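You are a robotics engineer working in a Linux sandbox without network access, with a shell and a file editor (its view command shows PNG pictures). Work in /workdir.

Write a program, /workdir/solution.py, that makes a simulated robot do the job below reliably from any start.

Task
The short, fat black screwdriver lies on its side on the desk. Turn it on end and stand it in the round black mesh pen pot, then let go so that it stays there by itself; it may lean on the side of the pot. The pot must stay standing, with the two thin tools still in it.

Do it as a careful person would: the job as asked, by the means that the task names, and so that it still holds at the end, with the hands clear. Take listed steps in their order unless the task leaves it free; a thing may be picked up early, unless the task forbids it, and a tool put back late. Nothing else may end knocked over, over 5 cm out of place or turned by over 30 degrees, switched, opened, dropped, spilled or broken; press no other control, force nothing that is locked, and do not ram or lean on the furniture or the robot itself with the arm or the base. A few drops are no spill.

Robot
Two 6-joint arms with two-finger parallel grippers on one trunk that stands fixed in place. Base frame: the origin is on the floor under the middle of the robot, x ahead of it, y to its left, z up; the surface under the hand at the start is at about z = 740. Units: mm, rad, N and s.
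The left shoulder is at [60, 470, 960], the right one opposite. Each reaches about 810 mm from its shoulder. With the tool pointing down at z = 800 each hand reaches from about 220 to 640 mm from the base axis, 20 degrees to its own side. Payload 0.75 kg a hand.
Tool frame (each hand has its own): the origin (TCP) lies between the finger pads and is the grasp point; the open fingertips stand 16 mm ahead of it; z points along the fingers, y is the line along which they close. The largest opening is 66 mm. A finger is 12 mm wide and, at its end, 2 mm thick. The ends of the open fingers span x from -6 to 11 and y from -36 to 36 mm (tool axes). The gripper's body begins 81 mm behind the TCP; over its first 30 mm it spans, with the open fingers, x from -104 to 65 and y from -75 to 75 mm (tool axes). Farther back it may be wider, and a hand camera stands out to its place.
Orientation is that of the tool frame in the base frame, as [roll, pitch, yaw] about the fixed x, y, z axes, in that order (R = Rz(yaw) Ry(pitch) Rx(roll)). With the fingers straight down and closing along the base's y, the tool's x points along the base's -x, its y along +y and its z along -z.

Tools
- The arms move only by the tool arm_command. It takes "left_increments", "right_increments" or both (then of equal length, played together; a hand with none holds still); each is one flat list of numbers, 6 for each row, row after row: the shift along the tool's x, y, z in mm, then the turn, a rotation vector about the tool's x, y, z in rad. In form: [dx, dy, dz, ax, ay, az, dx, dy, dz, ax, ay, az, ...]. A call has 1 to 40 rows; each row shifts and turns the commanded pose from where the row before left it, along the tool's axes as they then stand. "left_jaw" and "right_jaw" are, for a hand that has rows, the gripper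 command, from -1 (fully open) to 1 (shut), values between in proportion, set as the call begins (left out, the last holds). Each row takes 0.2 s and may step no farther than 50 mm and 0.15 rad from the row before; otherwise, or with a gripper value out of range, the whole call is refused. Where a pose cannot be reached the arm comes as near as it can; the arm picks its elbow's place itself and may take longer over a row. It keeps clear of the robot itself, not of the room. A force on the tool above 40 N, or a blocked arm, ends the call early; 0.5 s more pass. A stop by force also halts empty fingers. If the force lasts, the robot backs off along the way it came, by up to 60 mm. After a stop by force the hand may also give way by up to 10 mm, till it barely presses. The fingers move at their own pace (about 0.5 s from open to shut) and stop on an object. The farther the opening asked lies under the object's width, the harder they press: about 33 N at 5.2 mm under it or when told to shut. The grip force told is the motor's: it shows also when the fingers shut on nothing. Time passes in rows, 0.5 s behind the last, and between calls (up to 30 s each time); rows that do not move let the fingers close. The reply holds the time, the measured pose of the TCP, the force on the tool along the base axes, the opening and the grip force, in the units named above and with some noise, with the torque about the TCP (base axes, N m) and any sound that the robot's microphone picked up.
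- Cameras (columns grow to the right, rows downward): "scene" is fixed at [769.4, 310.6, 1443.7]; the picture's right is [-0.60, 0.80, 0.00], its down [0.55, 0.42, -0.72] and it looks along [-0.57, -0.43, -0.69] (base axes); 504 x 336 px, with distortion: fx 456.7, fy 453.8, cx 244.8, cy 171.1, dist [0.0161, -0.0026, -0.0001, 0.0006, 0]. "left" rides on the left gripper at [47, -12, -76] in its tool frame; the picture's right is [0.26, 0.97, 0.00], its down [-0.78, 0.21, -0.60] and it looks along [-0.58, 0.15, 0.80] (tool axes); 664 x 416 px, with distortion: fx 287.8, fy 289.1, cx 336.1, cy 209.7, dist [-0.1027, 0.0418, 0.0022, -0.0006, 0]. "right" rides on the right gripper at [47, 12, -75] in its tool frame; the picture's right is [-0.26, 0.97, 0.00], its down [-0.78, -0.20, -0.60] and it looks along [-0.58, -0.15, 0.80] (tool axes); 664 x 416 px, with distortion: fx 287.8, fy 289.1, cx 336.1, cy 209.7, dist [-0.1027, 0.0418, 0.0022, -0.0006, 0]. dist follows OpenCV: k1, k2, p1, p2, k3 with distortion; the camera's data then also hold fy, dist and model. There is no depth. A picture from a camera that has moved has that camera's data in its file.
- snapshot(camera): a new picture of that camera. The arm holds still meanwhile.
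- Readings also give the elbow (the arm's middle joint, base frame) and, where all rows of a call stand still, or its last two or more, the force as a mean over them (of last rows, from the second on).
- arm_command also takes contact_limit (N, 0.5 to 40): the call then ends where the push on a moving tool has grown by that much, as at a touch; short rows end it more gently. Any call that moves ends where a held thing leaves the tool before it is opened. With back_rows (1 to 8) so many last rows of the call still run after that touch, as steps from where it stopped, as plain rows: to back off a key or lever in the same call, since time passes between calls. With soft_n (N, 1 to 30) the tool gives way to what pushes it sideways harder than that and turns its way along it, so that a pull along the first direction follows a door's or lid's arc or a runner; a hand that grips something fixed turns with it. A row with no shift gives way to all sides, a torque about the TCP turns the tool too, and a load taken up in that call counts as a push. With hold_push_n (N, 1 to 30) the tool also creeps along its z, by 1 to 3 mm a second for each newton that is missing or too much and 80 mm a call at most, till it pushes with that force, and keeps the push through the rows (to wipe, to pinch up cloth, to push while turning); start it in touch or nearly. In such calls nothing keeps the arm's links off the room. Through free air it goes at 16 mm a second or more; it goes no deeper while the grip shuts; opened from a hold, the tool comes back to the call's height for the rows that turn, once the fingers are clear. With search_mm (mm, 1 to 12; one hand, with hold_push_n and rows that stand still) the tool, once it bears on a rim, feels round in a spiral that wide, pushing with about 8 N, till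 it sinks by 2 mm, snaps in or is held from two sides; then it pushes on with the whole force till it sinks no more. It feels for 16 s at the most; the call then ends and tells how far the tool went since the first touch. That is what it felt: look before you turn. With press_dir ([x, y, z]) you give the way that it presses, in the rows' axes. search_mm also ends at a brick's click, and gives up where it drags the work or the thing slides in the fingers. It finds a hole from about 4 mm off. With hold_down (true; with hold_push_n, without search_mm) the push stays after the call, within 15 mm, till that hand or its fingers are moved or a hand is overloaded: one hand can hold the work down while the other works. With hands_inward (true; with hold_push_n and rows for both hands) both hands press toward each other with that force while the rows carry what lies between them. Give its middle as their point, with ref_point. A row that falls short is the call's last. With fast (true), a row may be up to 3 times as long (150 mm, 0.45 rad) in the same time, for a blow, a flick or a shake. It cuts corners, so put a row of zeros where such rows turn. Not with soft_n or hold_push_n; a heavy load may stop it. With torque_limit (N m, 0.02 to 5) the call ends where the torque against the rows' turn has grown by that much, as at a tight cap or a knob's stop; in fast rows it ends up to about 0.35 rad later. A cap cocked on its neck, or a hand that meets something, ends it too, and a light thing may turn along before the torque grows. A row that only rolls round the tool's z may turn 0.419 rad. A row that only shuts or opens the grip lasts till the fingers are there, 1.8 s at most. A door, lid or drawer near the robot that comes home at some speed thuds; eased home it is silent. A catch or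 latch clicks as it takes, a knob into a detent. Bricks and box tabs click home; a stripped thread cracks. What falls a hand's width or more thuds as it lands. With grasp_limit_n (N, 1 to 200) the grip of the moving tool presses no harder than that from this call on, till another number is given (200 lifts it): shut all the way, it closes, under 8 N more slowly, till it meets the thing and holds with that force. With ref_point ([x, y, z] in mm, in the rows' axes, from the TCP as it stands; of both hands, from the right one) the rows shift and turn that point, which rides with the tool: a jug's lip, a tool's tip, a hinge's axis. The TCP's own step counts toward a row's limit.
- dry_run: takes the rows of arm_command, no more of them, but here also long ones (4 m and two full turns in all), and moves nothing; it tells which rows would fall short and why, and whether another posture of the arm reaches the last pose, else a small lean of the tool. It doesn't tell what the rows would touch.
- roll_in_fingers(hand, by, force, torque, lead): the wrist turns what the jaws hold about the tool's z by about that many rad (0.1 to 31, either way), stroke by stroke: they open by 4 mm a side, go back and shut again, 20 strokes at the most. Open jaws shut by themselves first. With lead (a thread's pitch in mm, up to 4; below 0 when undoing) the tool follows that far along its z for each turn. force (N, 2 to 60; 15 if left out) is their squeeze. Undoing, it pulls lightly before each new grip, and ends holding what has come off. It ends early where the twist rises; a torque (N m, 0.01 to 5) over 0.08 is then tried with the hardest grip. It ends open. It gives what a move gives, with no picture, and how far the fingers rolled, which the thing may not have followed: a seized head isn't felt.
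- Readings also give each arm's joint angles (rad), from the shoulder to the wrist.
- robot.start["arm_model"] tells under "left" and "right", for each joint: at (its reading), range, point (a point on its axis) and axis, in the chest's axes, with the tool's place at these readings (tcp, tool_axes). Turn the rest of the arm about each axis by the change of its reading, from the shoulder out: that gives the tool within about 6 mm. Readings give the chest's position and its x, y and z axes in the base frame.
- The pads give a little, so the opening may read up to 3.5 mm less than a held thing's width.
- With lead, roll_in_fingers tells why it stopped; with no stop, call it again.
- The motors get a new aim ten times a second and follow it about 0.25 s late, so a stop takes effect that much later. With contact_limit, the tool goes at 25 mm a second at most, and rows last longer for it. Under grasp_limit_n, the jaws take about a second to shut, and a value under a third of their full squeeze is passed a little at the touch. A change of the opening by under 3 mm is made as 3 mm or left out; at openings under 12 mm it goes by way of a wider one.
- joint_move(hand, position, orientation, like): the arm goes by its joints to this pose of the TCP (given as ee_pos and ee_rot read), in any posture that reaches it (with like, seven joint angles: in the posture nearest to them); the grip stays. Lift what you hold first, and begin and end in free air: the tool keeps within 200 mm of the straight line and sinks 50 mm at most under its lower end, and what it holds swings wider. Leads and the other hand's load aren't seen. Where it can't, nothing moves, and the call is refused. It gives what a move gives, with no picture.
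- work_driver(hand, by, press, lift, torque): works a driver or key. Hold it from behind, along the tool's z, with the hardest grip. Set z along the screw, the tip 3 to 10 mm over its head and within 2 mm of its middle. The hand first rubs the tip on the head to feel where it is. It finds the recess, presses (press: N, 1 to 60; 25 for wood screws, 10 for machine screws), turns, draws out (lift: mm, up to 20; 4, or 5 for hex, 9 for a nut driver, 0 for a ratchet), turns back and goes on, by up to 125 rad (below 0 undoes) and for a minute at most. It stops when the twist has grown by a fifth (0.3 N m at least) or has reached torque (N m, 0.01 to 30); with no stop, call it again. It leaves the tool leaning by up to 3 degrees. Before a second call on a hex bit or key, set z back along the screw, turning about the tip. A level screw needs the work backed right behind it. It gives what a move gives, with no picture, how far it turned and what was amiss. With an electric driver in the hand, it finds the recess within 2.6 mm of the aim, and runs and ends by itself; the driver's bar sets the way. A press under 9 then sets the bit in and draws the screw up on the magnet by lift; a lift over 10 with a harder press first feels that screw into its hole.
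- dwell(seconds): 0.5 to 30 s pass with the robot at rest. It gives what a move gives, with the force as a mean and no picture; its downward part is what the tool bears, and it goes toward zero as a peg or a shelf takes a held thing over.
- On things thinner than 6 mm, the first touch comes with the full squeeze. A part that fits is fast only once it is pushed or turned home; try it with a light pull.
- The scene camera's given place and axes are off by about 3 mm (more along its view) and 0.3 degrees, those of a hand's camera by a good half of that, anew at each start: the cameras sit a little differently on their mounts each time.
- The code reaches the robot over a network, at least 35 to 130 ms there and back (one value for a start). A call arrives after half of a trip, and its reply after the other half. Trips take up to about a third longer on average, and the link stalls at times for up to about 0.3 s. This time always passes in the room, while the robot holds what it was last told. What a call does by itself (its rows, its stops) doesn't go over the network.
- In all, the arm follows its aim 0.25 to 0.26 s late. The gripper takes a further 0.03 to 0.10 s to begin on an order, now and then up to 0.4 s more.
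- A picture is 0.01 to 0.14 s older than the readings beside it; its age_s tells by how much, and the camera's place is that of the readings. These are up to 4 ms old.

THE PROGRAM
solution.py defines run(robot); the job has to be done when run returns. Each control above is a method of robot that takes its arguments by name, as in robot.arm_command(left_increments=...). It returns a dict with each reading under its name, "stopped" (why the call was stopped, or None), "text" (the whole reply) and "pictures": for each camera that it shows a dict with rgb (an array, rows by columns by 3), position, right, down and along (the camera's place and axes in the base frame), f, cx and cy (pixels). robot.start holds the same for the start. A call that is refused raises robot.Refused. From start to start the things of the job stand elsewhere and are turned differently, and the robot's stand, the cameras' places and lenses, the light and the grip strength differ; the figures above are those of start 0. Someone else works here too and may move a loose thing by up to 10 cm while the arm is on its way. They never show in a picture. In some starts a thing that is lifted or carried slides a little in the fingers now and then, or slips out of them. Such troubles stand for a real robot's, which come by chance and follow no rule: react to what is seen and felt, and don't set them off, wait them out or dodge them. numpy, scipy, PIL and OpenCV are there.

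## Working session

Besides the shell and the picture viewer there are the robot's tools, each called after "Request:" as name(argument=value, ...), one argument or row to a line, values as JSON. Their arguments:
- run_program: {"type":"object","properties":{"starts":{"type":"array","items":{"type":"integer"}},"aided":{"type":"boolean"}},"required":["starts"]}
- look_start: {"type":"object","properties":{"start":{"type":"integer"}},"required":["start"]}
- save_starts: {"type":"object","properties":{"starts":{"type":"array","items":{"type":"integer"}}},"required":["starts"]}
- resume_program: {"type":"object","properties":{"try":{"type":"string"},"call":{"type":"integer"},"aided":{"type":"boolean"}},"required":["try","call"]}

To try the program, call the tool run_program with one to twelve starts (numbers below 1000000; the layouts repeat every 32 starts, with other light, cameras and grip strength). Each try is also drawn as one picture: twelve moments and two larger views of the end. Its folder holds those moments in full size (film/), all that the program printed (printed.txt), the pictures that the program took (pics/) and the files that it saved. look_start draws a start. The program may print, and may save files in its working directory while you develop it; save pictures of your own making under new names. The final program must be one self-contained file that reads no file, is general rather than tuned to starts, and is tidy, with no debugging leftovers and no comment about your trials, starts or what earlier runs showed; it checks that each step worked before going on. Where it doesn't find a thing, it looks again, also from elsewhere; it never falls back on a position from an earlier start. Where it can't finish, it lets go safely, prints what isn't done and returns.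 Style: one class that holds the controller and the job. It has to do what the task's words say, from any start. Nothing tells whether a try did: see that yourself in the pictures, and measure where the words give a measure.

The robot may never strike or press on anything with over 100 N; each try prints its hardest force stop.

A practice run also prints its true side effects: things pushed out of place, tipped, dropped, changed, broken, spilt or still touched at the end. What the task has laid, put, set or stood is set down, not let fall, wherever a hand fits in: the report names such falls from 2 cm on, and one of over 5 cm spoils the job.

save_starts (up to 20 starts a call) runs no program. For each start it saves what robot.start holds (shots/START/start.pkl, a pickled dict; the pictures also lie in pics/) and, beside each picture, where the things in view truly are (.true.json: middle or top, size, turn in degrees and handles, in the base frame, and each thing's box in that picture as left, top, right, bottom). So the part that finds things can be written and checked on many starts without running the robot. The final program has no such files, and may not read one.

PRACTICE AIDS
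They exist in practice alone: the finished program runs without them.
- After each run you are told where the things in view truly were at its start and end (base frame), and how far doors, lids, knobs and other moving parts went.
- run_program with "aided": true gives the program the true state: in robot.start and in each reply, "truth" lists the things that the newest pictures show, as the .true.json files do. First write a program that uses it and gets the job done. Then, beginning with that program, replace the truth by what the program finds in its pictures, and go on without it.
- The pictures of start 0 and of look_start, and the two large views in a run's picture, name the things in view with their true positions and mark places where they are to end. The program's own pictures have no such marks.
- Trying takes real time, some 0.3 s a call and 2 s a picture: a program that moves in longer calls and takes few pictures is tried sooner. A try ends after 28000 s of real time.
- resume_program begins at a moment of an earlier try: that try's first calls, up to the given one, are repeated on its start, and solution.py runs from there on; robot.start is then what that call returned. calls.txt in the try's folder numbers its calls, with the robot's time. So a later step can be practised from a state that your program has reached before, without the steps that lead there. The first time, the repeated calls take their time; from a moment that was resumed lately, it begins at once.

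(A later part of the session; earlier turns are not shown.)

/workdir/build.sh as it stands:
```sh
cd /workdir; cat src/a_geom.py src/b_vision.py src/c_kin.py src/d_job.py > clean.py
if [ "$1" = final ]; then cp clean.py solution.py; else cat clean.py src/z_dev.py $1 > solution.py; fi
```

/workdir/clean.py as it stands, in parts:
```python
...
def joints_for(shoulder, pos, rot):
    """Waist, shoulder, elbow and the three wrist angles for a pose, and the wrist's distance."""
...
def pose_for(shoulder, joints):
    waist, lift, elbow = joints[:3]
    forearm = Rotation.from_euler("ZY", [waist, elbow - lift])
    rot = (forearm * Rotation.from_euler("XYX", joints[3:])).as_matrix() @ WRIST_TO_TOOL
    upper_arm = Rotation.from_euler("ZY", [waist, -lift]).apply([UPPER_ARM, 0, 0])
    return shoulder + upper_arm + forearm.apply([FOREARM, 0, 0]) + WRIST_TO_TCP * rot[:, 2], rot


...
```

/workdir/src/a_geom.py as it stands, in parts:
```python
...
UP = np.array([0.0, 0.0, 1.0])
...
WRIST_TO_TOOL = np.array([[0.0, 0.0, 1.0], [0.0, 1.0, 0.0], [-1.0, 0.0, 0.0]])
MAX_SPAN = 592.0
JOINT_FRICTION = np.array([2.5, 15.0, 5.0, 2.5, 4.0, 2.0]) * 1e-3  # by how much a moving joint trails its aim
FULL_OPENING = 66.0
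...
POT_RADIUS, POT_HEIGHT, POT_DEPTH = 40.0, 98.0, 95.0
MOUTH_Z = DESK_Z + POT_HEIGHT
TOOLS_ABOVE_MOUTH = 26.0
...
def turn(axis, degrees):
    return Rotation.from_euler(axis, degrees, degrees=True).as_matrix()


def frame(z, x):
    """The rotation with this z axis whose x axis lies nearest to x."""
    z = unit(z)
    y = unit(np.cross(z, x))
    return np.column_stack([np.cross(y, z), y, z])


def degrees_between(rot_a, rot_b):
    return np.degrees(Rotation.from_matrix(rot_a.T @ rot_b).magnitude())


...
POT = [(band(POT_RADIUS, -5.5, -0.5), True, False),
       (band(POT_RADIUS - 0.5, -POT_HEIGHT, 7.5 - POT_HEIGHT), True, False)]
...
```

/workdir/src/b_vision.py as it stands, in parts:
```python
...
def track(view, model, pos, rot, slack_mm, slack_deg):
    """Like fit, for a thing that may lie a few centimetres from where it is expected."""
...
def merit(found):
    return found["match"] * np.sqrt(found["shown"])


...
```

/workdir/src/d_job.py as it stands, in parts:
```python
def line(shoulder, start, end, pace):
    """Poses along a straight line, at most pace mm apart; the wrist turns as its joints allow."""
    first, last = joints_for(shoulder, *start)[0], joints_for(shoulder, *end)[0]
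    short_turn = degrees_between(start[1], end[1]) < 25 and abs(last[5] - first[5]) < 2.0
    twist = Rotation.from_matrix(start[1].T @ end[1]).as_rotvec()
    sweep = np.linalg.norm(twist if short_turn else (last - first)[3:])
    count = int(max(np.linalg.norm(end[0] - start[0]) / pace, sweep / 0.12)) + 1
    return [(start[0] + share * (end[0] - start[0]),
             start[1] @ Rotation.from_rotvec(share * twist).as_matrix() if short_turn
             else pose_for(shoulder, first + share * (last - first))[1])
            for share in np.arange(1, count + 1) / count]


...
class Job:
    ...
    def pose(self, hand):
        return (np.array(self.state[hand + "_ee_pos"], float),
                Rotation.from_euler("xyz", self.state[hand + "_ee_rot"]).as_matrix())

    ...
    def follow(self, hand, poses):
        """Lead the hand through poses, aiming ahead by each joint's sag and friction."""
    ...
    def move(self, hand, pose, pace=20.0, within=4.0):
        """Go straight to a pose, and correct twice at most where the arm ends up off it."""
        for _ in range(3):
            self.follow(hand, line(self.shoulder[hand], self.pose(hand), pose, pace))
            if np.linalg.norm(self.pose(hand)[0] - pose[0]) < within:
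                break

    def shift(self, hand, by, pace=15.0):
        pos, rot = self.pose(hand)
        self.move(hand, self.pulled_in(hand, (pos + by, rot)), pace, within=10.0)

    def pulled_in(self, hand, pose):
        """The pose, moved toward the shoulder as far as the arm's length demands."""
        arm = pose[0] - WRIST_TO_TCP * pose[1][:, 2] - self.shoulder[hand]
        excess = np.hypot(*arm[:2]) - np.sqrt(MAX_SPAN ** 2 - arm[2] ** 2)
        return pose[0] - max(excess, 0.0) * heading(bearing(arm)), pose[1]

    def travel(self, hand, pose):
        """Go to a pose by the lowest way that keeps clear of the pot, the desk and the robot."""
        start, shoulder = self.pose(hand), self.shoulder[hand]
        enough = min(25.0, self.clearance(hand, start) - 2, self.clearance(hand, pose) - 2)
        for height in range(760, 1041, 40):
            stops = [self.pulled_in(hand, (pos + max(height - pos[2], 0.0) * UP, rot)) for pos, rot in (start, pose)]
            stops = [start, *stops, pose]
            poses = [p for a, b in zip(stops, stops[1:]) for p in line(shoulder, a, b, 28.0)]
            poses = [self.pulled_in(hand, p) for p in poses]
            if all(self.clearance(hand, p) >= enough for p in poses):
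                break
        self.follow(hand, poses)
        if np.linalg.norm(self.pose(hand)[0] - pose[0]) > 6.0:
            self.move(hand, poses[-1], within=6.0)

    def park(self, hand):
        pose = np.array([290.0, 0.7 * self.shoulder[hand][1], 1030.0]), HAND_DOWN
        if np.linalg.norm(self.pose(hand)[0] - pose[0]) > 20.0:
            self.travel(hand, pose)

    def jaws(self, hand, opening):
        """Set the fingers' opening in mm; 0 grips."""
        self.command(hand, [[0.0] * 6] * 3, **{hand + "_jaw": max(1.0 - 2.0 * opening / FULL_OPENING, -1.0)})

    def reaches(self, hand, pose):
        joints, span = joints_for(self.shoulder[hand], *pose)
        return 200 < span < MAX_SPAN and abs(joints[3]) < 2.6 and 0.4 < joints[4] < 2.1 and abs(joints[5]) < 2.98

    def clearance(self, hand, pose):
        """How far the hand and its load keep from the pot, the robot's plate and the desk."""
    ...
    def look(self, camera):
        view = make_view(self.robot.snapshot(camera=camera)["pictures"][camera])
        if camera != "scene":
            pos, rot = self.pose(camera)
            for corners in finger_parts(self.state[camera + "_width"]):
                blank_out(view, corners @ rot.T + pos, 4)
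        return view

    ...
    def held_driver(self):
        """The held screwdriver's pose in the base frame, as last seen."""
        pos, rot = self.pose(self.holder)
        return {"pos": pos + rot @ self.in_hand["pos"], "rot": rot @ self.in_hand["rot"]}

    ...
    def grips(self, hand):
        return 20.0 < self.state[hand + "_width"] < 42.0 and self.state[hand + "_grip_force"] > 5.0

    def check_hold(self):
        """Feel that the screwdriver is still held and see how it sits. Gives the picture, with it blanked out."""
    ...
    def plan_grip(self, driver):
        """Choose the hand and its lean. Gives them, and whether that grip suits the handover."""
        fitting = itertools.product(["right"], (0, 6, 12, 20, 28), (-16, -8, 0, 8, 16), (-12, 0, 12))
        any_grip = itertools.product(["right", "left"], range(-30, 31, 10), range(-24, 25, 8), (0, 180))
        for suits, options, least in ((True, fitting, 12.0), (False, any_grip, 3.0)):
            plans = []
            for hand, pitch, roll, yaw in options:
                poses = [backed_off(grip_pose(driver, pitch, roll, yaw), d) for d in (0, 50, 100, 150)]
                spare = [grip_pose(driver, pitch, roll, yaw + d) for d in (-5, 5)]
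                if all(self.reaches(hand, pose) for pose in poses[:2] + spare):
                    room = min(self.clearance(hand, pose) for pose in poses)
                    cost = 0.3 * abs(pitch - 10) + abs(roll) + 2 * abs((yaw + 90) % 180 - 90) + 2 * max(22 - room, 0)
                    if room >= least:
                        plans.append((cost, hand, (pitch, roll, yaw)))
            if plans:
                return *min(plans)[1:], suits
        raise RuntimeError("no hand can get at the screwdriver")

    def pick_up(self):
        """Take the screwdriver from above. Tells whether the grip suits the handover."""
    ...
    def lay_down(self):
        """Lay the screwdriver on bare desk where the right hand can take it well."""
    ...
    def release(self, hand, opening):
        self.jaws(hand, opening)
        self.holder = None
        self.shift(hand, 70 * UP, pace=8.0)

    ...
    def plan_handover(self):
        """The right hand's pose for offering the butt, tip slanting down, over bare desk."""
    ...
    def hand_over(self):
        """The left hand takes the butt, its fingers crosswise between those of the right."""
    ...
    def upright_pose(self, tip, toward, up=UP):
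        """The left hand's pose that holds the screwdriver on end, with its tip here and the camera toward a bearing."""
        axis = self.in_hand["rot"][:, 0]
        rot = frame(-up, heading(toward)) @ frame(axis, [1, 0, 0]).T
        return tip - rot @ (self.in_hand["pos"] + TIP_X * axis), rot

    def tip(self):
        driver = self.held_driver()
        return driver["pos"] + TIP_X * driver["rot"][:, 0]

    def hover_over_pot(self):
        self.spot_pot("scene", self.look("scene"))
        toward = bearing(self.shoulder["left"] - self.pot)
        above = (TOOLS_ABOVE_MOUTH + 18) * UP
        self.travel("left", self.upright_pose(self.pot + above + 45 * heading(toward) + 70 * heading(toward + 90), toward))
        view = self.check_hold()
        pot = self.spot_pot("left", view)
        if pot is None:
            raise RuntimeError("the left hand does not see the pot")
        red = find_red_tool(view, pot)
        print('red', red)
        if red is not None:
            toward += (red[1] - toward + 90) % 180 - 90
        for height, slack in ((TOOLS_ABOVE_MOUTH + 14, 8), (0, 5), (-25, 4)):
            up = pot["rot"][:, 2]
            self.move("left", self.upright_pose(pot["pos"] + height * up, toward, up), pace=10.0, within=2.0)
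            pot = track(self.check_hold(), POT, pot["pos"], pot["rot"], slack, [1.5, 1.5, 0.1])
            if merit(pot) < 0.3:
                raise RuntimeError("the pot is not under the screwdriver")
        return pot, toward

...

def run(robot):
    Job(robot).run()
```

```bash
cd /workdir; cat runs/008_start1/dev.txt | tr -s ' ' | sed 's/pot \[380. 50.\] 0//'
```

```text
 [0] TRUE drv [ 306.5 -201.5 756. ] tilt 0 
 #0 search spot_pot scene[0] pot [382.5 45.6 838.9] az 29 el 90 m 0.75 s 0.98 
 #1 search spot_driver scene[0] drv [ 309. -205.7 755.4] az 104 el -6 m 0.98 s 1.00 
PLAN ('right', (12, 0, 0), True)
 travel l t3.9 13 [ 288.7 328.6 1030.1] err [-1.3 -0.3 0.1] 0.5 F [10.1, -7.6, 5.4] w 66.0
 jaws right 60.0 60.1 0.1
 travel r t9.2 16 [ 307.9 -194.4 902.2] err [ 1.7 -0.3 -0.9] 0.6 F [1.4, 1.5, 6.1] w 60.1
 [1] TRUE drv [ 306.5 -201.5 756. ] tilt 0 
 #2 search spot_driver right[1] drv [ 300.4 -195.8 750.4] az 108 el -3 m 1.00 s 1.00 
 [2] TRUE drv [ 306.5 -201.5 756. ] tilt 0 
 #3 search spot_pot scene[2] pot [382.6 45.5 838.9] az 14 el 90 m 0.75 s 0.98 
 move r t11.8 5 [ 299.2 -189.8 818.5] err [ 0.9 -0.7 1.1] 0.2 F [3.3, 2.9, 5.5] w 60.1
 [3] TRUE drv [ 306.5 -201.5 756. ] tilt 0 
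 #4 track pick_up right[3] drv [ 302.5 -199.3 752. ] az 107 el -4 m 1.00 s 1.00 d [ 2. -3.4 1.6]
 move r t13.2 3 [ 300.5 -194.6 785.5] err [-0.4 -0.2 -1.2] 0.3 F [1.7, 4.4, 5.6] w 60.1
 [4] TRUE drv [ 306.5 -201.5 756. ] tilt 0 
 #5 track pick_up right[4] drv [ 302.8 -200.6 752.9] az 107 el -4 m 1.00 s 1.00 d [ 0.4 -1.4 0.9]
 move r t15.0 5 [ 300.4 -199.3 758.8] err [-1.4 -1.9 -0.6] 0.7 F [-2.9, -3.3, 6.0] w 60.1
 [5] TRUE drv [ 306.5 -201.5 756. ] tilt 0 
 #6 track pick_up right[5] drv [ 303. -201.3 753.8] az 107 el -4 m 0.96 s 1.00 d [ 0.2 -0.7 0.9]
 jaws right 0.0 34.1 22.0
 hold right [ 2.3 -1.5 4.8] [-82. -0.5 -8. ]
 move r t18.3 5 [ 299.4 -199.5 800.4] err [-1.2 -0.9 -2.6] 0.3 F [0.4, -0.8, -11.2] w 34.1
 [6] TRUE drv [ 303.7 -202.5 799.2] tilt 2 
 #7 track check_hold right[6] drv [ 300.2 -201.8 797. ] az 105 el -4 m 1.00 s 0.74 d [-0.1 0.9 0.8]
 hold right [ 1.7 -0.1 3.8] [-81.6 -2.3 -8. ]
 EXTRA 27.2 {'stopped': 'stopped in row 36 (right hand): the held thing left the tool; the commanded pose is now the measured one', 'stopped in row 36 (right hand)': 'the held thing left the tool; the commanded pose is now the measured one'}
 travel r t27.2 22 [ 371.1 -148.6 837. ] err [-9.1 -4.5 -2.9] 26.6 F [-1.1, -0.5, 1.4] w 0.0
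CRASH Traceback (most recent call last):
 File "solution.py", line 835, in run
 try: _main(job)
 ~~~~~^^^^^
 File "solution.py", line 831, in _main
 def _main(job): job.run()
 ~~~~~~~^^
 File "solution.py", line 763, in run
 self.hand_over()
 ~~~~~~~~~~~~~~^^
 File "solution.py", line 695, in hand_over
 self.travel("right", self.plan_handover())
 ~~~~~~~~~~~^^^^^^^^^^^^^^^^^^^^^^^^^^^^^^^
 File "solution.py", line 455, in travel
 self.follow(hand, poses)
 ~~~~~~~~~~~^^^^^^^^^^^^^
 File "solution.py", line 822, in follow
 try: super().follow(h, poses)
 ~~~~~~~~~~~~~~^^^^^^^^^^
 File "solution.py", line 425, in follow
 self.command(hand, rows)
 ~~~~~~~~~~~~^^^^^^^^^^^^
 File "solution.py", line 411, in command
 raise RuntimeError(f"the {hand} arm stopped: {self.state['stopped']}")
RuntimeError: the right arm stopped: stopped in row 36 (right hand): the held thing left the tool; the commanded pose is now the measured one
```

```bash
cd /workdir; cat > lg <<'E'
#!/bin/sh
# lg run start [from] [to]
tr -s ' ' < /workdir/runs/$(printf %03d $1)_start$2/dev.txt | grep -vE "~~|\^\^|File |^ self\.|^ try|^ def|^ super|^ raise" | sed 's/\[ /[/g; s/ \]/]/g; s/\. / /g; s/\.\]/]/g; s/,//g' | cut -c1-190
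E
chmod +x lg; ./lg 8 2 | tail -n +5; ./lg 8 11 | tail -n +5 | grep -v TRUE
```

```text
 travel l t3.6 11 [290.2 327.5 1030.5] err [0.2 -1.4 0.5] 0.4 F [12.0 -9.8 6.9] w 66.0
 jaws right 60.0 60.0 0.0
 travel r t7.3 9 [244.4 -117 896.5] err [0.3 0 -0.5] 0.3 F [1.5 0.9 6.3] w 60.0
 [1] TRUE drv [286.3 -123 756] tilt 0 pot [380 100] 0
 #2 search spot_driver right[1] drv [284.9 -115.9 755.6] az -178 el -6 m 0.81 s 1.00 
 [2] TRUE drv [286.3 -123 756] tilt 0 pot [380 100] 0
 #3 search spot_pot scene[2] pot [382 104.8 839] az -167 el 90 m 0.75 s 1.00 
 move r t9.3 4 [267.3 -118.4 821.2] err [1 -1.9 0.8] 0.2 F [0.9 3.1 6.5] w 60.0
 [3] TRUE drv [275.5 -169.9 756.2] tilt 20 pot [380 100] 0
 #4 track pick_up right[3] drv [282.3 -123.3 756.3] az -177 el -6 m 0.03 s 0.83 d [-2.6 -7.4 0.7]
CRASH Traceback (most recent call last):
 while not self.pick_up():
RuntimeError: the screwdriver is not under the hand

 travel l t3.1 7 [289.3 328 1031.8] err [-0.7 -0.9 1.8] 0.5 F [9.2 -8.3 7.0] w 65.9
 jaws right 60.0 59.9 0.1
 travel r t7.3 10 [444.6 1.4 889.1] err [1.3 -0.1 -0.7] 0.2 F [2.8 3.5 6.4] w 59.9
 #2 search spot_driver right[1] drv [505.8 35.8 749.4] az 162 el -6 m 0.91 s 1.00 
 #3 search spot_pot scene[2] pot [427.4 151.6 838.1] az 13 el 90 m 0.72 s 1.00 
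 move r t9.4 4 [477 13.8 812] err [-1.2 -1 -1.7] 0.3 F [-16.4 -18.3 4.0] w 59.9
 #4 track pick_up right[3] drv [508.2 38.3 750.6] az 162 el -5 m 0.81 s 0.85 d [2.4 2.5 1.2]
 move r t10.8 3 [492.4 27.5 787] err [-2 1.7 0.1] 0.8 F [-20.4 -22.2 3.5] w 59.9
 #5 track pick_up right[4] drv [508.3 39.2 751.2] az 162 el -6 m 0.80 s 0.78 d [0.1 0.9 0.6]
 move r t12.6 5 [506.8 35.6 766.8] err [0.3 1.3 3.8] 0.6 F [-24.0 -25.2 8.2] w 60.2
 move r t13.5 1 [507.3 35.6 766.5] err [0.8 1.3 3.5] 0.6 F [-19.2 -19.6 9.4] w 60.2
 move r t14.2 1 [507.4 35.8 766.3] err [0.9 1.5 3.3] 0.1 F [-23.9 -25.8 11.3] w 59.9
 #6 track pick_up right[5] drv [508.4 39.8 751.9] az 161 el -7 m 0.74 s 0.69 d [0 0.6 0.7]
 jaws right 0.0 34.8 23.8
 hold right [2.8 0.4 10.7] [85.7 -2.1 -3.8]
 move r t17.4 5 [504 28.8 784.3] err [-3.7 -6.1 -22.5] 2.1 F [3.2 4.6 -9.7] w 34.8
 move r t18.7 3 [508.2 33.3 806.1] err [0.5 -1.6 -0.7] 0.4 F [13.7 14.6 -8.3] w 34.8
 #7 track check_hold right[6] drv [509.2 38.2 798.8] az 162 el -6 m 0.78 s 0.44 d [0.5 0.5 2.7]
 hold right [2 1.6 8.5] [84.8 -2 -4.9]
 EXTRA 20.0 {'stopped': 'stopped in row 3 (right hand): the force on the tool passed its limit at 40 N (the readings are from after the stop); the commanded pose is now the measured one' 'st
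 travel r t20.0 6 [507.4 32.2 816.9] err [68.4 77.1 19.1] 1.0 F [-20.7 -23.1 1.2] w 34.8
CRASH Traceback (most recent call last):
RuntimeError: the right arm stopped: stopped in row 3 (right hand): the force on the tool passed its limit at 40 N (the readings are from after the stop); the commanded pose is now the measu
```

View /workdir/runs/008_start1/film.png

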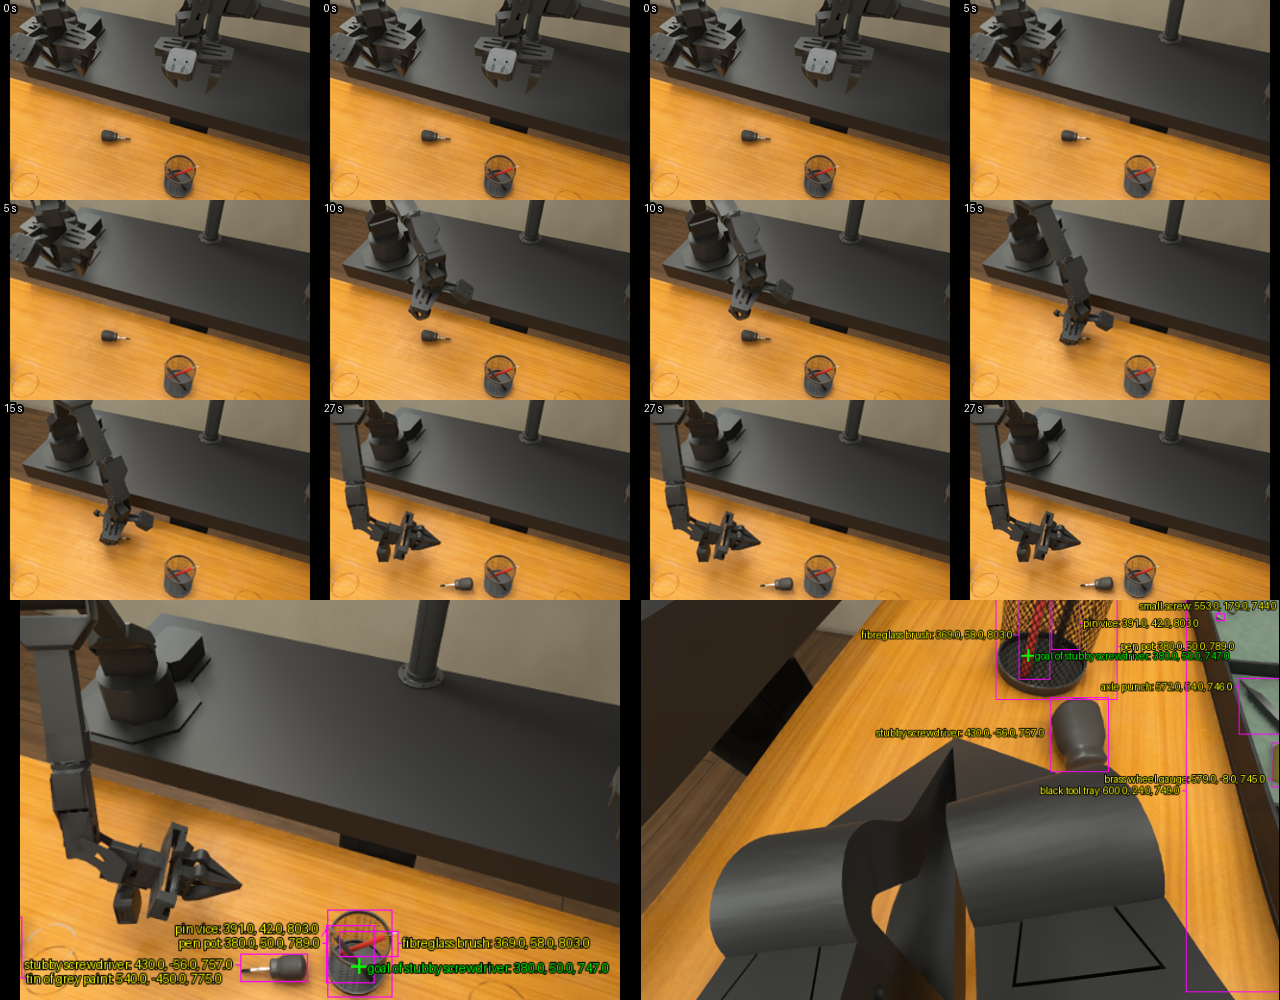

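```bash
cd /workdir; cat > ed.py <<'E'
def sub(f,a,b):
    f='/workdir/src/'+f;s=open(f).read();assert s.count(a)==1,(s.count(a),a);open(f,'w').write(s.replace(a,b))
def between(f,a,b,new):
    f='/workdir/src/'+f;s=open(f).read();i=s.index(a);j=s.index(b,i) if b else len(s);open(f,'w').write(s[:i]+new+s[j:])
E
python3 - <<'E'
from ed import *
J='d_job.py'
sub('a_geom.py',"MAX_SPAN = 592.0\n","EASY_SPAN, MAX_SPAN = 572.0, 592.0  # from shoulder to wrist; a stretched arm reads its friction as force\n")
sub(J,"np.sqrt(MAX_SPAN ** 2","np.sqrt(EASY_SPAN ** 2")
sub(J,"    sweep = np.linalg.norm(twist if short_turn else (last - first)[3:])\n","""    rots = [pose_for(shoulder, joints)[1] for joints in np.linspace(first, last, 9)]
    sweep = 8 * np.radians(max(degrees_between(a, b) for a, b in zip(rots, rots[1:])))
""")
sub(J,"sweep / 0.12","sweep / 0.135")
sub(J,"""            poses = [p for a, b in zip(stops, stops[1:]) for p in line(shoulder, a, b, 28.0)]
""","""            poses = [p for a, b in zip(stops, stops[1:]) for p in line(shoulder, a, b, 28.0)]
""")
sub(J,"""                    if room >= least:
""","""                    cost += 0.8 * max(joints_for(self.shoulder[hand], *poses[0])[1] - EASY_SPAN, 0)
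                    if room >= least:
""")
sub(J,"""        self.travel("right", self.plan_handover())
""","""        offer = self.plan_handover()
        if self.pose("right")[0][2] < offer[0][2] - 20:
            level = np.append(offer[0][:2], self.pose("right")[0][2]), frame(-UP, offer[1][:, 0]) @ turn("y", -10)
            if self.clearance("right", level) > 20 and self.reaches("right", level):
                self.travel("right", level)
        self.travel("right", offer)
""")
between(J,"        print('red', red)","def run(robot)",'''        print('  red', red)
        twist = 40.0
        if red is not None:
            twist *= np.sign((red[1] - red[0]) % 360 - 179.0)
            toward += (red[1] + twist / 2 - toward + 90) % 180 - 90 - twist / 2
        for height, slack in ((TOOLS_ABOVE_MOUTH + 12, 8), (-5, 5), (-32, 4), (-55, 3)):
            up = pot["rot"][:, 2]
            self.move("left", self.upright_pose(pot["pos"] + height * up, toward, up), pace=10.0, within=2.5)
            pot = self.see_pot_below(pot, slack)
        return pot, toward, twist

    def see_pot_below(self, pot, slack):
        pot = track(self.check_hold(), POT, pot["pos"], pot["rot"], slack, [1.5, 1.5, 0.1])
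        if merit(pot) < 0.3:
            raise RuntimeError("the pot is not under the screwdriver")
        return pot

    def tip_over_floor(self, pot):
        return (self.tip() - pot["pos"]) @ pot["rot"][:, 2] + POT_DEPTH

    def twist_down(self, depth, degrees):
        """Lower the screwdriver while turning it about its own axis. Gives how far the hand trails."""
        pos, rot = self.pose("left")
        driver = self.held_driver()
        spin = Rotation.from_rotvec(-np.radians(degrees) * driver["rot"][:, 0]).as_matrix()
        goal = driver["pos"] + spin @ (pos - driver["pos"]) - depth * UP, spin @ rot
        self.follow("left", line(self.shoulder["left"], (pos, rot), goal, 2.5))
        return self.pose("left")[0][2] - goal[0][2]

    def stand_in_pot(self):
        pot, toward, twist = self.hover_over_pot()
        trail = 0.0
        for _ in range(14):
            gap = self.tip_over_floor(pot)
            trail += self.twist_down(5.0, twist / 7 if gap > 4 else 0.0)
            print('  gap %.1f trail %.1f' % (self.tip_over_floor(pot), trail)); self.look("left")
            if trail > 7:
                break
        pot = self.see_pot_below(pot, 3)
        print('END gap %.1f trail %.1f' % (self.tip_over_floor(pot), trail))
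        self.twist_down(-1.0, 0.0)
        self.release("left", self.state["left_width"] + 10.0)
        self.look("left")
        self.park("left")
        self.look("scene")

    # The whole job

    def recover(self):
        """After a setback: see who holds the screwdriver, and draw the empty hands back."""
        self.state = self.robot.dwell(seconds=1.0)
        if self.holder is not None and not self.grips(self.holder):
            self.holder = None
        for hand in ("left", "right"):
            if hand != self.holder and self.pose(hand)[0][2] < 960:
                if self.grips(hand):
                    self.jaws(hand, 46.0)
                self.shift(hand, -60 * self.pose(hand)[1][:, 2], pace=12.0)
        if self.holder == "left":
            self.shift("left", max(MOUTH_Z + TOOLS_ABOVE_MOUTH + 15 - self.tip()[2], 0.0) * UP, pace=8.0)
            self.park("right")
        else:
            self.park("left")

    def run(self):
        for _ in range(10):
            try:
                while self.holder is None and not self.pick_up():
                    self.lay_down()
                if self.holder == "right":
                    self.hand_over()
                self.stand_in_pot()
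                return
            except RuntimeError as setback:
                print("Setback:", setback)
                self.recover()


''')
E
sh build.sh
```

```text
(no output)
```

Request:
run_program(
  starts=[1,2,11],
  aided=true,
)

```text
start 1: the program ran to its end; ended at 135 s after 117 calls; force stops 0; side effects: none; picture: runs/009_start1/film.png
truly, at the start (base frame, mm): stubby screwdriver middle [301.0, -182.0, 756.0], turned 105.0 degrees; pen pot middle [380.0, 50.0, 789.0], turned 90.0 degrees; fibreglass brush middle [369.0, 58.0, 803.0], turned 90.0 degrees; pin vice middle [391.0, 42.0, 803.0], turned 90.0 degrees; lid middle [540.0, -450.0, 813.0], turned 90.0 degrees; jeweller's screwdriver middle [576.0, -134.0, 746.0], turned 93.0 degrees; axle punch middle [572.0, 54.0, 746.0], turned 117.0 degrees; tin of grey paint middle [540.0, -450.0, 775.0], turned 90.0 degrees; brass wheel gauge middle [579.0, -8.0, 745.0], turned 78.0 degrees; jeweller's screwdriver middle [600.0, -120.0, 746.0], turned 97.0 degrees; black tool tray middle [600.0, 24.0, 749.0], turned 95.0 degrees; jeweller's screwdriver middle [628.0, -135.0, 746.0], turned 91.0 degrees
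truly, at the end (base frame, mm): stubby screwdriver middle [384.0, 37.0, 791.0], turned 31.0 degrees; pen pot middle [381.0, 50.0, 789.0], turned 87.0 degrees; lid middle [540.0, -450.0, 813.0], turned 90.0 degrees; fibreglass brush middle [370.0, 59.0, 803.0], turned 97.0 degrees; glue bottle cap middle [510.0, -550.0, 820.0], turned 90.0 degrees; tin of grey paint middle [540.0, -450.0, 775.0], turned 90.0 degrees; pin vice middle [400.0, 40.0, 805.0], turned 65.0 degrees; glue bottle middle [510.0, -550.0, 783.0], turned 90.0 degrees; small screw middle [553.0, 179.0, 744.0], turned 67.0 degrees; jeweller's screwdriver middle [576.0, -134.0, 746.0], turned 93.0 degrees; degreaser bottle cap middle [370.0, -750.0, 872.0], turned 102.0 degrees
truly, parts that move: tweezer arm turns from 0 (shut) to 5 (open) degrees: 0 at the start, 0 to 0 on the way, 0 at the end; left catch of the spares tub turns from 0 (shut) to 90 (open) degrees: -0 at the start, -0 to -0 on the way, -0 at the end; right catch of the spares tub turns from 0 (shut) to 90 (open) degrees: -0 at the start, -0 to -0 on the way, -0 at the end
PLAN ('right', (12, 0, 0), True)
Setback: the screwdriver is not under the hand
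PLAN ('right', (6, 8, 0), True)
Setback: the right arm stopped: stopped in row 5 (right hand): the held thing left the tool; the commanded pose is now the measured one
PLAN ('right', (6, 8, 0), True)
Setback: the right arm stopped: stopped in row 16 (right hand): the held thing left the tool; the commanded pose is now the measured one
PLAN ('right', (12, 0, 0), True)
END gap 16.3 trail 9.2

start 2: the program ran to its end; ended at 140 s after 141 calls; force stops 0; side effects: none; picture: runs/009_start2/film.png
truly, at the start (base frame, mm): stubby screwdriver middle [266.0, -123.0, 756.0], turned 180.0 degrees; pen pot middle [380.0, 100.0, 789.0], turned 90.0 degrees; fibreglass brush middle [369.0, 108.0, 803.0], turned 90.0 degrees; pin vice middle [391.0, 92.0, 803.0], turned 90.0 degrees; axle punch middle [572.0, 104.0, 746.0], turned 117.0 degrees; brass wheel gauge middle [579.0, 42.0, 745.0], turned 78.0 degrees; black tool tray middle [600.0, 74.0, 749.0], turned 95.0 degrees; lid middle [540.0, -400.0, 813.0], turned 90.0 degrees; tweezer arm middle [622.0, 73.0, 747.0], turned to 0.0 degrees (shut 0.0, open 5.0); jeweller's screwdriver middle [576.0, -84.0, 746.0], turned 93.0 degrees; steel tweezers middle [627.0, 75.0, 747.0], turned 99.0 degrees; tin of grey paint middle [540.0, -400.0, 775.0], turned 90.0 degrees; jeweller's screwdriver middle [600.0, -70.0, 746.0], turned 97.0 degrees; jeweller's screwdriver middle [628.0, -85.0, 746.0], turned 91.0 degrees; glue bottle cap middle [510.0, -500.0, 820.0], turned 90.0 degrees
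truly, at the end (base frame, mm): stubby screwdriver middle [373.0, 107.0, 791.0], turned -33.0 degrees; pen pot middle [387.0, 110.0, 789.0], turned 74.0 degrees; fibreglass brush middle [381.0, 127.0, 803.0], turned 81.0 degrees; lid middle [540.0, -400.0, 813.0], turned 90.0 degrees; glue bottle cap middle [510.0, -500.0, 820.0], turned 90.0 degrees; pin vice middle [394.0, 92.0, 804.0], turned 172.0 degrees; tin of grey paint middle [540.0, -400.0, 775.0], turned 90.0 degrees; glue bottle middle [510.0, -500.0, 783.0], turned 90.0 degrees; degreaser bottle cap middle [370.0, -700.0, 872.0], turned 102.0 degrees; bottle of degreaser middle [370.0, -700.0, 808.0], turned 102.0 degrees
truly, parts that move: tweezer arm turns from 0 (shut) to 5 (open) degrees: 0 at the start, 0 to 0 on the way, 0 at the end; right catch of the spares tub turns from 0 (shut) to 90 (open) degrees: -0 at the start, -0 to -0 on the way, -0 at the end; left catch of the spares tub turns from 0 (shut) to 90 (open) degrees: -0 at the start, -0 to -0 on the way, -0 at the end
PLAN ('right', (10, 0, 180), False)
PLAN ('right', (12, 0, 0), True)
Setback: the pot is not under the screwdriver
END gap 12.8 trail 9.7

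start 11: the program ran to its end; ended at 178 s after 147 calls; force stops 0; side effects: none; picture: runs/009_start11/film.png
truly, at the start (base frame, mm): stubby screwdriver middle [487.0, 49.0, 756.0], turned 164.0 degrees; pen pot middle [430.0, 150.0, 789.0], turned 90.0 degrees; pin vice middle [441.0, 142.0, 803.0], turned 90.0 degrees; fibreglass brush middle [419.0, 158.0, 803.0], turned 90.0 degrees; jeweller's screwdriver middle [626.0, -34.0, 746.0], turned 93.0 degrees; jeweller's screwdriver middle [650.0, -20.0, 746.0], turned 97.0 degrees; brass wheel gauge middle [629.0, 92.0, 745.0], turned 78.0 degrees; jeweller's screwdriver middle [678.0, -35.0, 746.0], turned 91.0 degrees; lid middle [590.0, -350.0, 813.0], turned 90.0 degrees; axle punch middle [622.0, 154.0, 746.0], turned 117.0 degrees; black tool tray middle [650.0, 124.0, 749.0], turned 95.0 degrees
truly, at the end (base frame, mm): stubby screwdriver middle [436.0, 142.0, 784.0], turned 81.0 degrees; pen pot middle [424.0, 142.0, 789.0], turned 88.0 degrees; fibreglass brush middle [410.0, 149.0, 802.0], turned 95.0 degrees; pin vice middle [415.0, 139.0, 801.0], turned 90.0 degrees; glue bottle cap middle [560.0, -450.0, 820.0], turned 90.0 degrees; lid middle [590.0, -350.0, 813.0], turned 90.0 degrees; degreaser bottle cap middle [420.0, -650.0, 872.0], turned 102.0 degrees; glue bottle middle [560.0, -450.0, 783.0], turned 90.0 degrees; tin of grey paint middle [590.0, -350.0, 775.0], turned 90.0 degrees; bottle of degreaser middle [420.0, -650.0, 808.0], turned 102.0 degrees; small screw middle [600.0, 302.0, 744.0], turned -53.0 degrees; small screw middle [603.0, 279.0, 744.0], turned 67.0 degrees; small screw middle [614.0, 293.0, 744.0], turned -143.0 degrees; spray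 bottle middle [390.0, 725.0, 875.0], turned 180.0 degrees
truly, parts that move: spray bottle trigger turns from 0 (shut) to 20 (open) degrees: -0 at the start, -0 to -0 on the way, -0 at the end; tweezer arm turns from 0 (shut) to 5 (open) degrees: 0 at the start, 0 to 0 on the way, 0 at the end; right catch of the spares tub turns from 0 (shut) to 90 (open) degrees: -0 at the start, -0 to -0 on the way, -0 at the end
PLAN ('right', (10, -24, 0), False)
PLAN ('right', (12, 0, 0), True)
Setback: the screwdriver is not under the hand
PLAN ('left', (20, 0, 180), False)
PLAN ('right', (12, 0, 0), True)
END gap 12.7 trail 8.7
```

```bash
cd /workdir && ls && cat build.sh && cat src/a_geom.py
```

```text
build.sh
clean.py
common.py
crops.py
ed.py
exp2.py
exp3.py
exp_base.py
fing.py
l.txt
lg
mont.py
pics
prof.py
runs
shots
solution.py
src
start0
summ.py
summ.txt
t.py
t1.py
t2.py
t3.py
t4.py
t5.py
vis.py
z.py
cd /workdir; cat src/a_geom.py src/b_vision.py src/c_kin.py src/d_job.py > clean.py
if [ "$1" = final ]; then cp clean.py solution.py; else cat clean.py src/z_dev.py $1 > solution.py; fi
"""Stand the stubby screwdriver in the mesh pen pot.

The screwdriver is shorter than the pot is deep, so it can only be set on the pot's
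floor by a hand that holds it end-on. The right hand picks it up from above and offers
its butt to the left hand, which lowers it tip first between the two thin tools.
Both things are found by fitting their outlines to the pictures.
Units: mm, rad, N; angles in degrees where the name or the docstring says so.
"""
import itertools

import cv2
import numpy as np
from scipy.spatial.transform import Rotation

UP = np.array([0.0, 0.0, 1.0])
DESK_Z = 740.0

# The robot.
UPPER_ARM, FOREARM, WRIST_TO_TCP = 305.8, 300.0, 199.7
WRIST_TO_TOOL = np.array([[0.0, 0.0, 1.0], [0.0, 1.0, 0.0], [-1.0, 0.0, 0.0]])
EASY_SPAN, MAX_SPAN = 572.0, 592.0  # from shoulder to wrist; a stretched arm reads its friction as force
JOINT_FRICTION = np.array([2.5, 15.0, 5.0, 2.5, 4.0, 2.0]) * 1e-3  # by how much a moving joint trails its aim
FULL_OPENING = 66.0
PLATE_EDGE_X, PLATE_TOP_Z = 177.0, 833.0

# The screwdriver's frame: origin in the middle of the handle, x toward the tip,
# z across the handle's thinner way, which is up when it lies on the desk.
BUTT_X, TIP_X = -27.0, 68.0
LYING_Z, LYING_DIP_DEG = DESK_Z + 15.5, 6.0

# The pot's frame: origin in the middle of its mouth, z up.
POT_RADIUS, POT_HEIGHT, POT_DEPTH = 40.0, 98.0, 95.0
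MOUTH_Z = DESK_Z + POT_HEIGHT
TOOLS_ABOVE_MOUTH = 26.0


def unit(v):
    return np.asarray(v, float) / np.linalg.norm(v)


def heading(degrees):
    return np.array([np.cos(np.radians(degrees)), np.sin(np.radians(degrees)), 0.0])


def bearing(v):
    """The direction of a vector seen from above, in degrees."""
    return np.degrees(np.arctan2(v[1], v[0]))


def turn(axis, degrees):
    return Rotation.from_euler(axis, degrees, degrees=True).as_matrix()


def frame(z, x):
    """The rotation with this z axis whose x axis lies nearest to x."""
    z = unit(z)
    y = unit(np.cross(z, x))
    return np.column_stack([np.cross(y, z), y, z])


def degrees_between(rot_a, rot_b):
    return np.degrees(Rotation.from_matrix(rot_a.T @ rot_b).magnitude())


def handle_part(profile):
    """Surface points of a part with a rounded-square section, from (x, half width)."""
    angle = np.linspace(0, 2 * np.pi, 32, endpoint=False)
    cos, sin = np.cos(angle), np.sin(angle)
    bulge = (np.abs(cos) ** 2.7 + np.abs(sin) ** 2.7) ** (-1 / 2.7)
    return np.vstack([np.column_stack([np.full(32, x), r * bulge * cos, 0.93 * r * bulge * sin])
                      for x, r in profile])


def band(radius, low, high):
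    angle = np.linspace(0, 2 * np.pi, 60, endpoint=False)
    return np.vstack([np.column_stack([radius * np.cos(angle), radius * np.sin(angle), np.full(60, z)])
                      for z in (low, high)])


def finger_parts(opening):
    """The corners of the two fingers in the tool frame."""
    corners = np.array([[-5, 0, 17], [7, 0, 17], [-5, 3, 17], [7, 3, 17],
                        [-17, 0, -58], [29, 0, -58], [-17, 32, -58], [29, 32, -58]], float)
    corners[:, 1] += opening / 2
    return [corners, corners * [1, -1, 1]]


def box_points(*ranges):
    ticks = [np.linspace(low, high, int((high - low) / 18) + 2) for low, high in ranges]
    return np.array(list(itertools.product(*ticks)))


def lying(yaw):
    """The screwdriver's rotation when it lies on the desk, its tip toward yaw degrees."""
    return turn("z", yaw) @ turn("y", LYING_DIP_DEG)


# A model is a list of convex parts: (points, shows an outline, hides what is behind it).
DRIVER = [
    (handle_part([(-27, 7), (-26, 10), (-24, 13.9), (-21, 16.5), (-18, 17.4),
                  (-7, 17.2), (4, 16.3), (10, 14.2), (14, 12.3)]), True, True),
    (handle_part([(14, 12.3), (20, 13.5), (23, 12.7), (26, 5)]), True, True),
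    (handle_part([(26, 3), (53, 3)]), False, True),
    (handle_part([(53, 2.6), (64, 2.4), (67, 0.8)]), True, True),
]
POT = [(band(POT_RADIUS, -5.5, -0.5), True, False),
       (band(POT_RADIUS - 0.5, -POT_HEIGHT, 7.5 - POT_HEIGHT), True, False)]
# The hand without its fingers, in the tool frame: rail, bracket, camera and wrist.
HAND_BODY = np.vstack([box_points((-32, 32), (-75, 75), (-111, -81)),
                       box_points((-104, -32), (-26, 26), (-135, -81)),
                       box_points((32, 65), (-30, 30), (-100, -64)),
                       box_points((-40, 40), (-40, 40), (-235, -111))])
```

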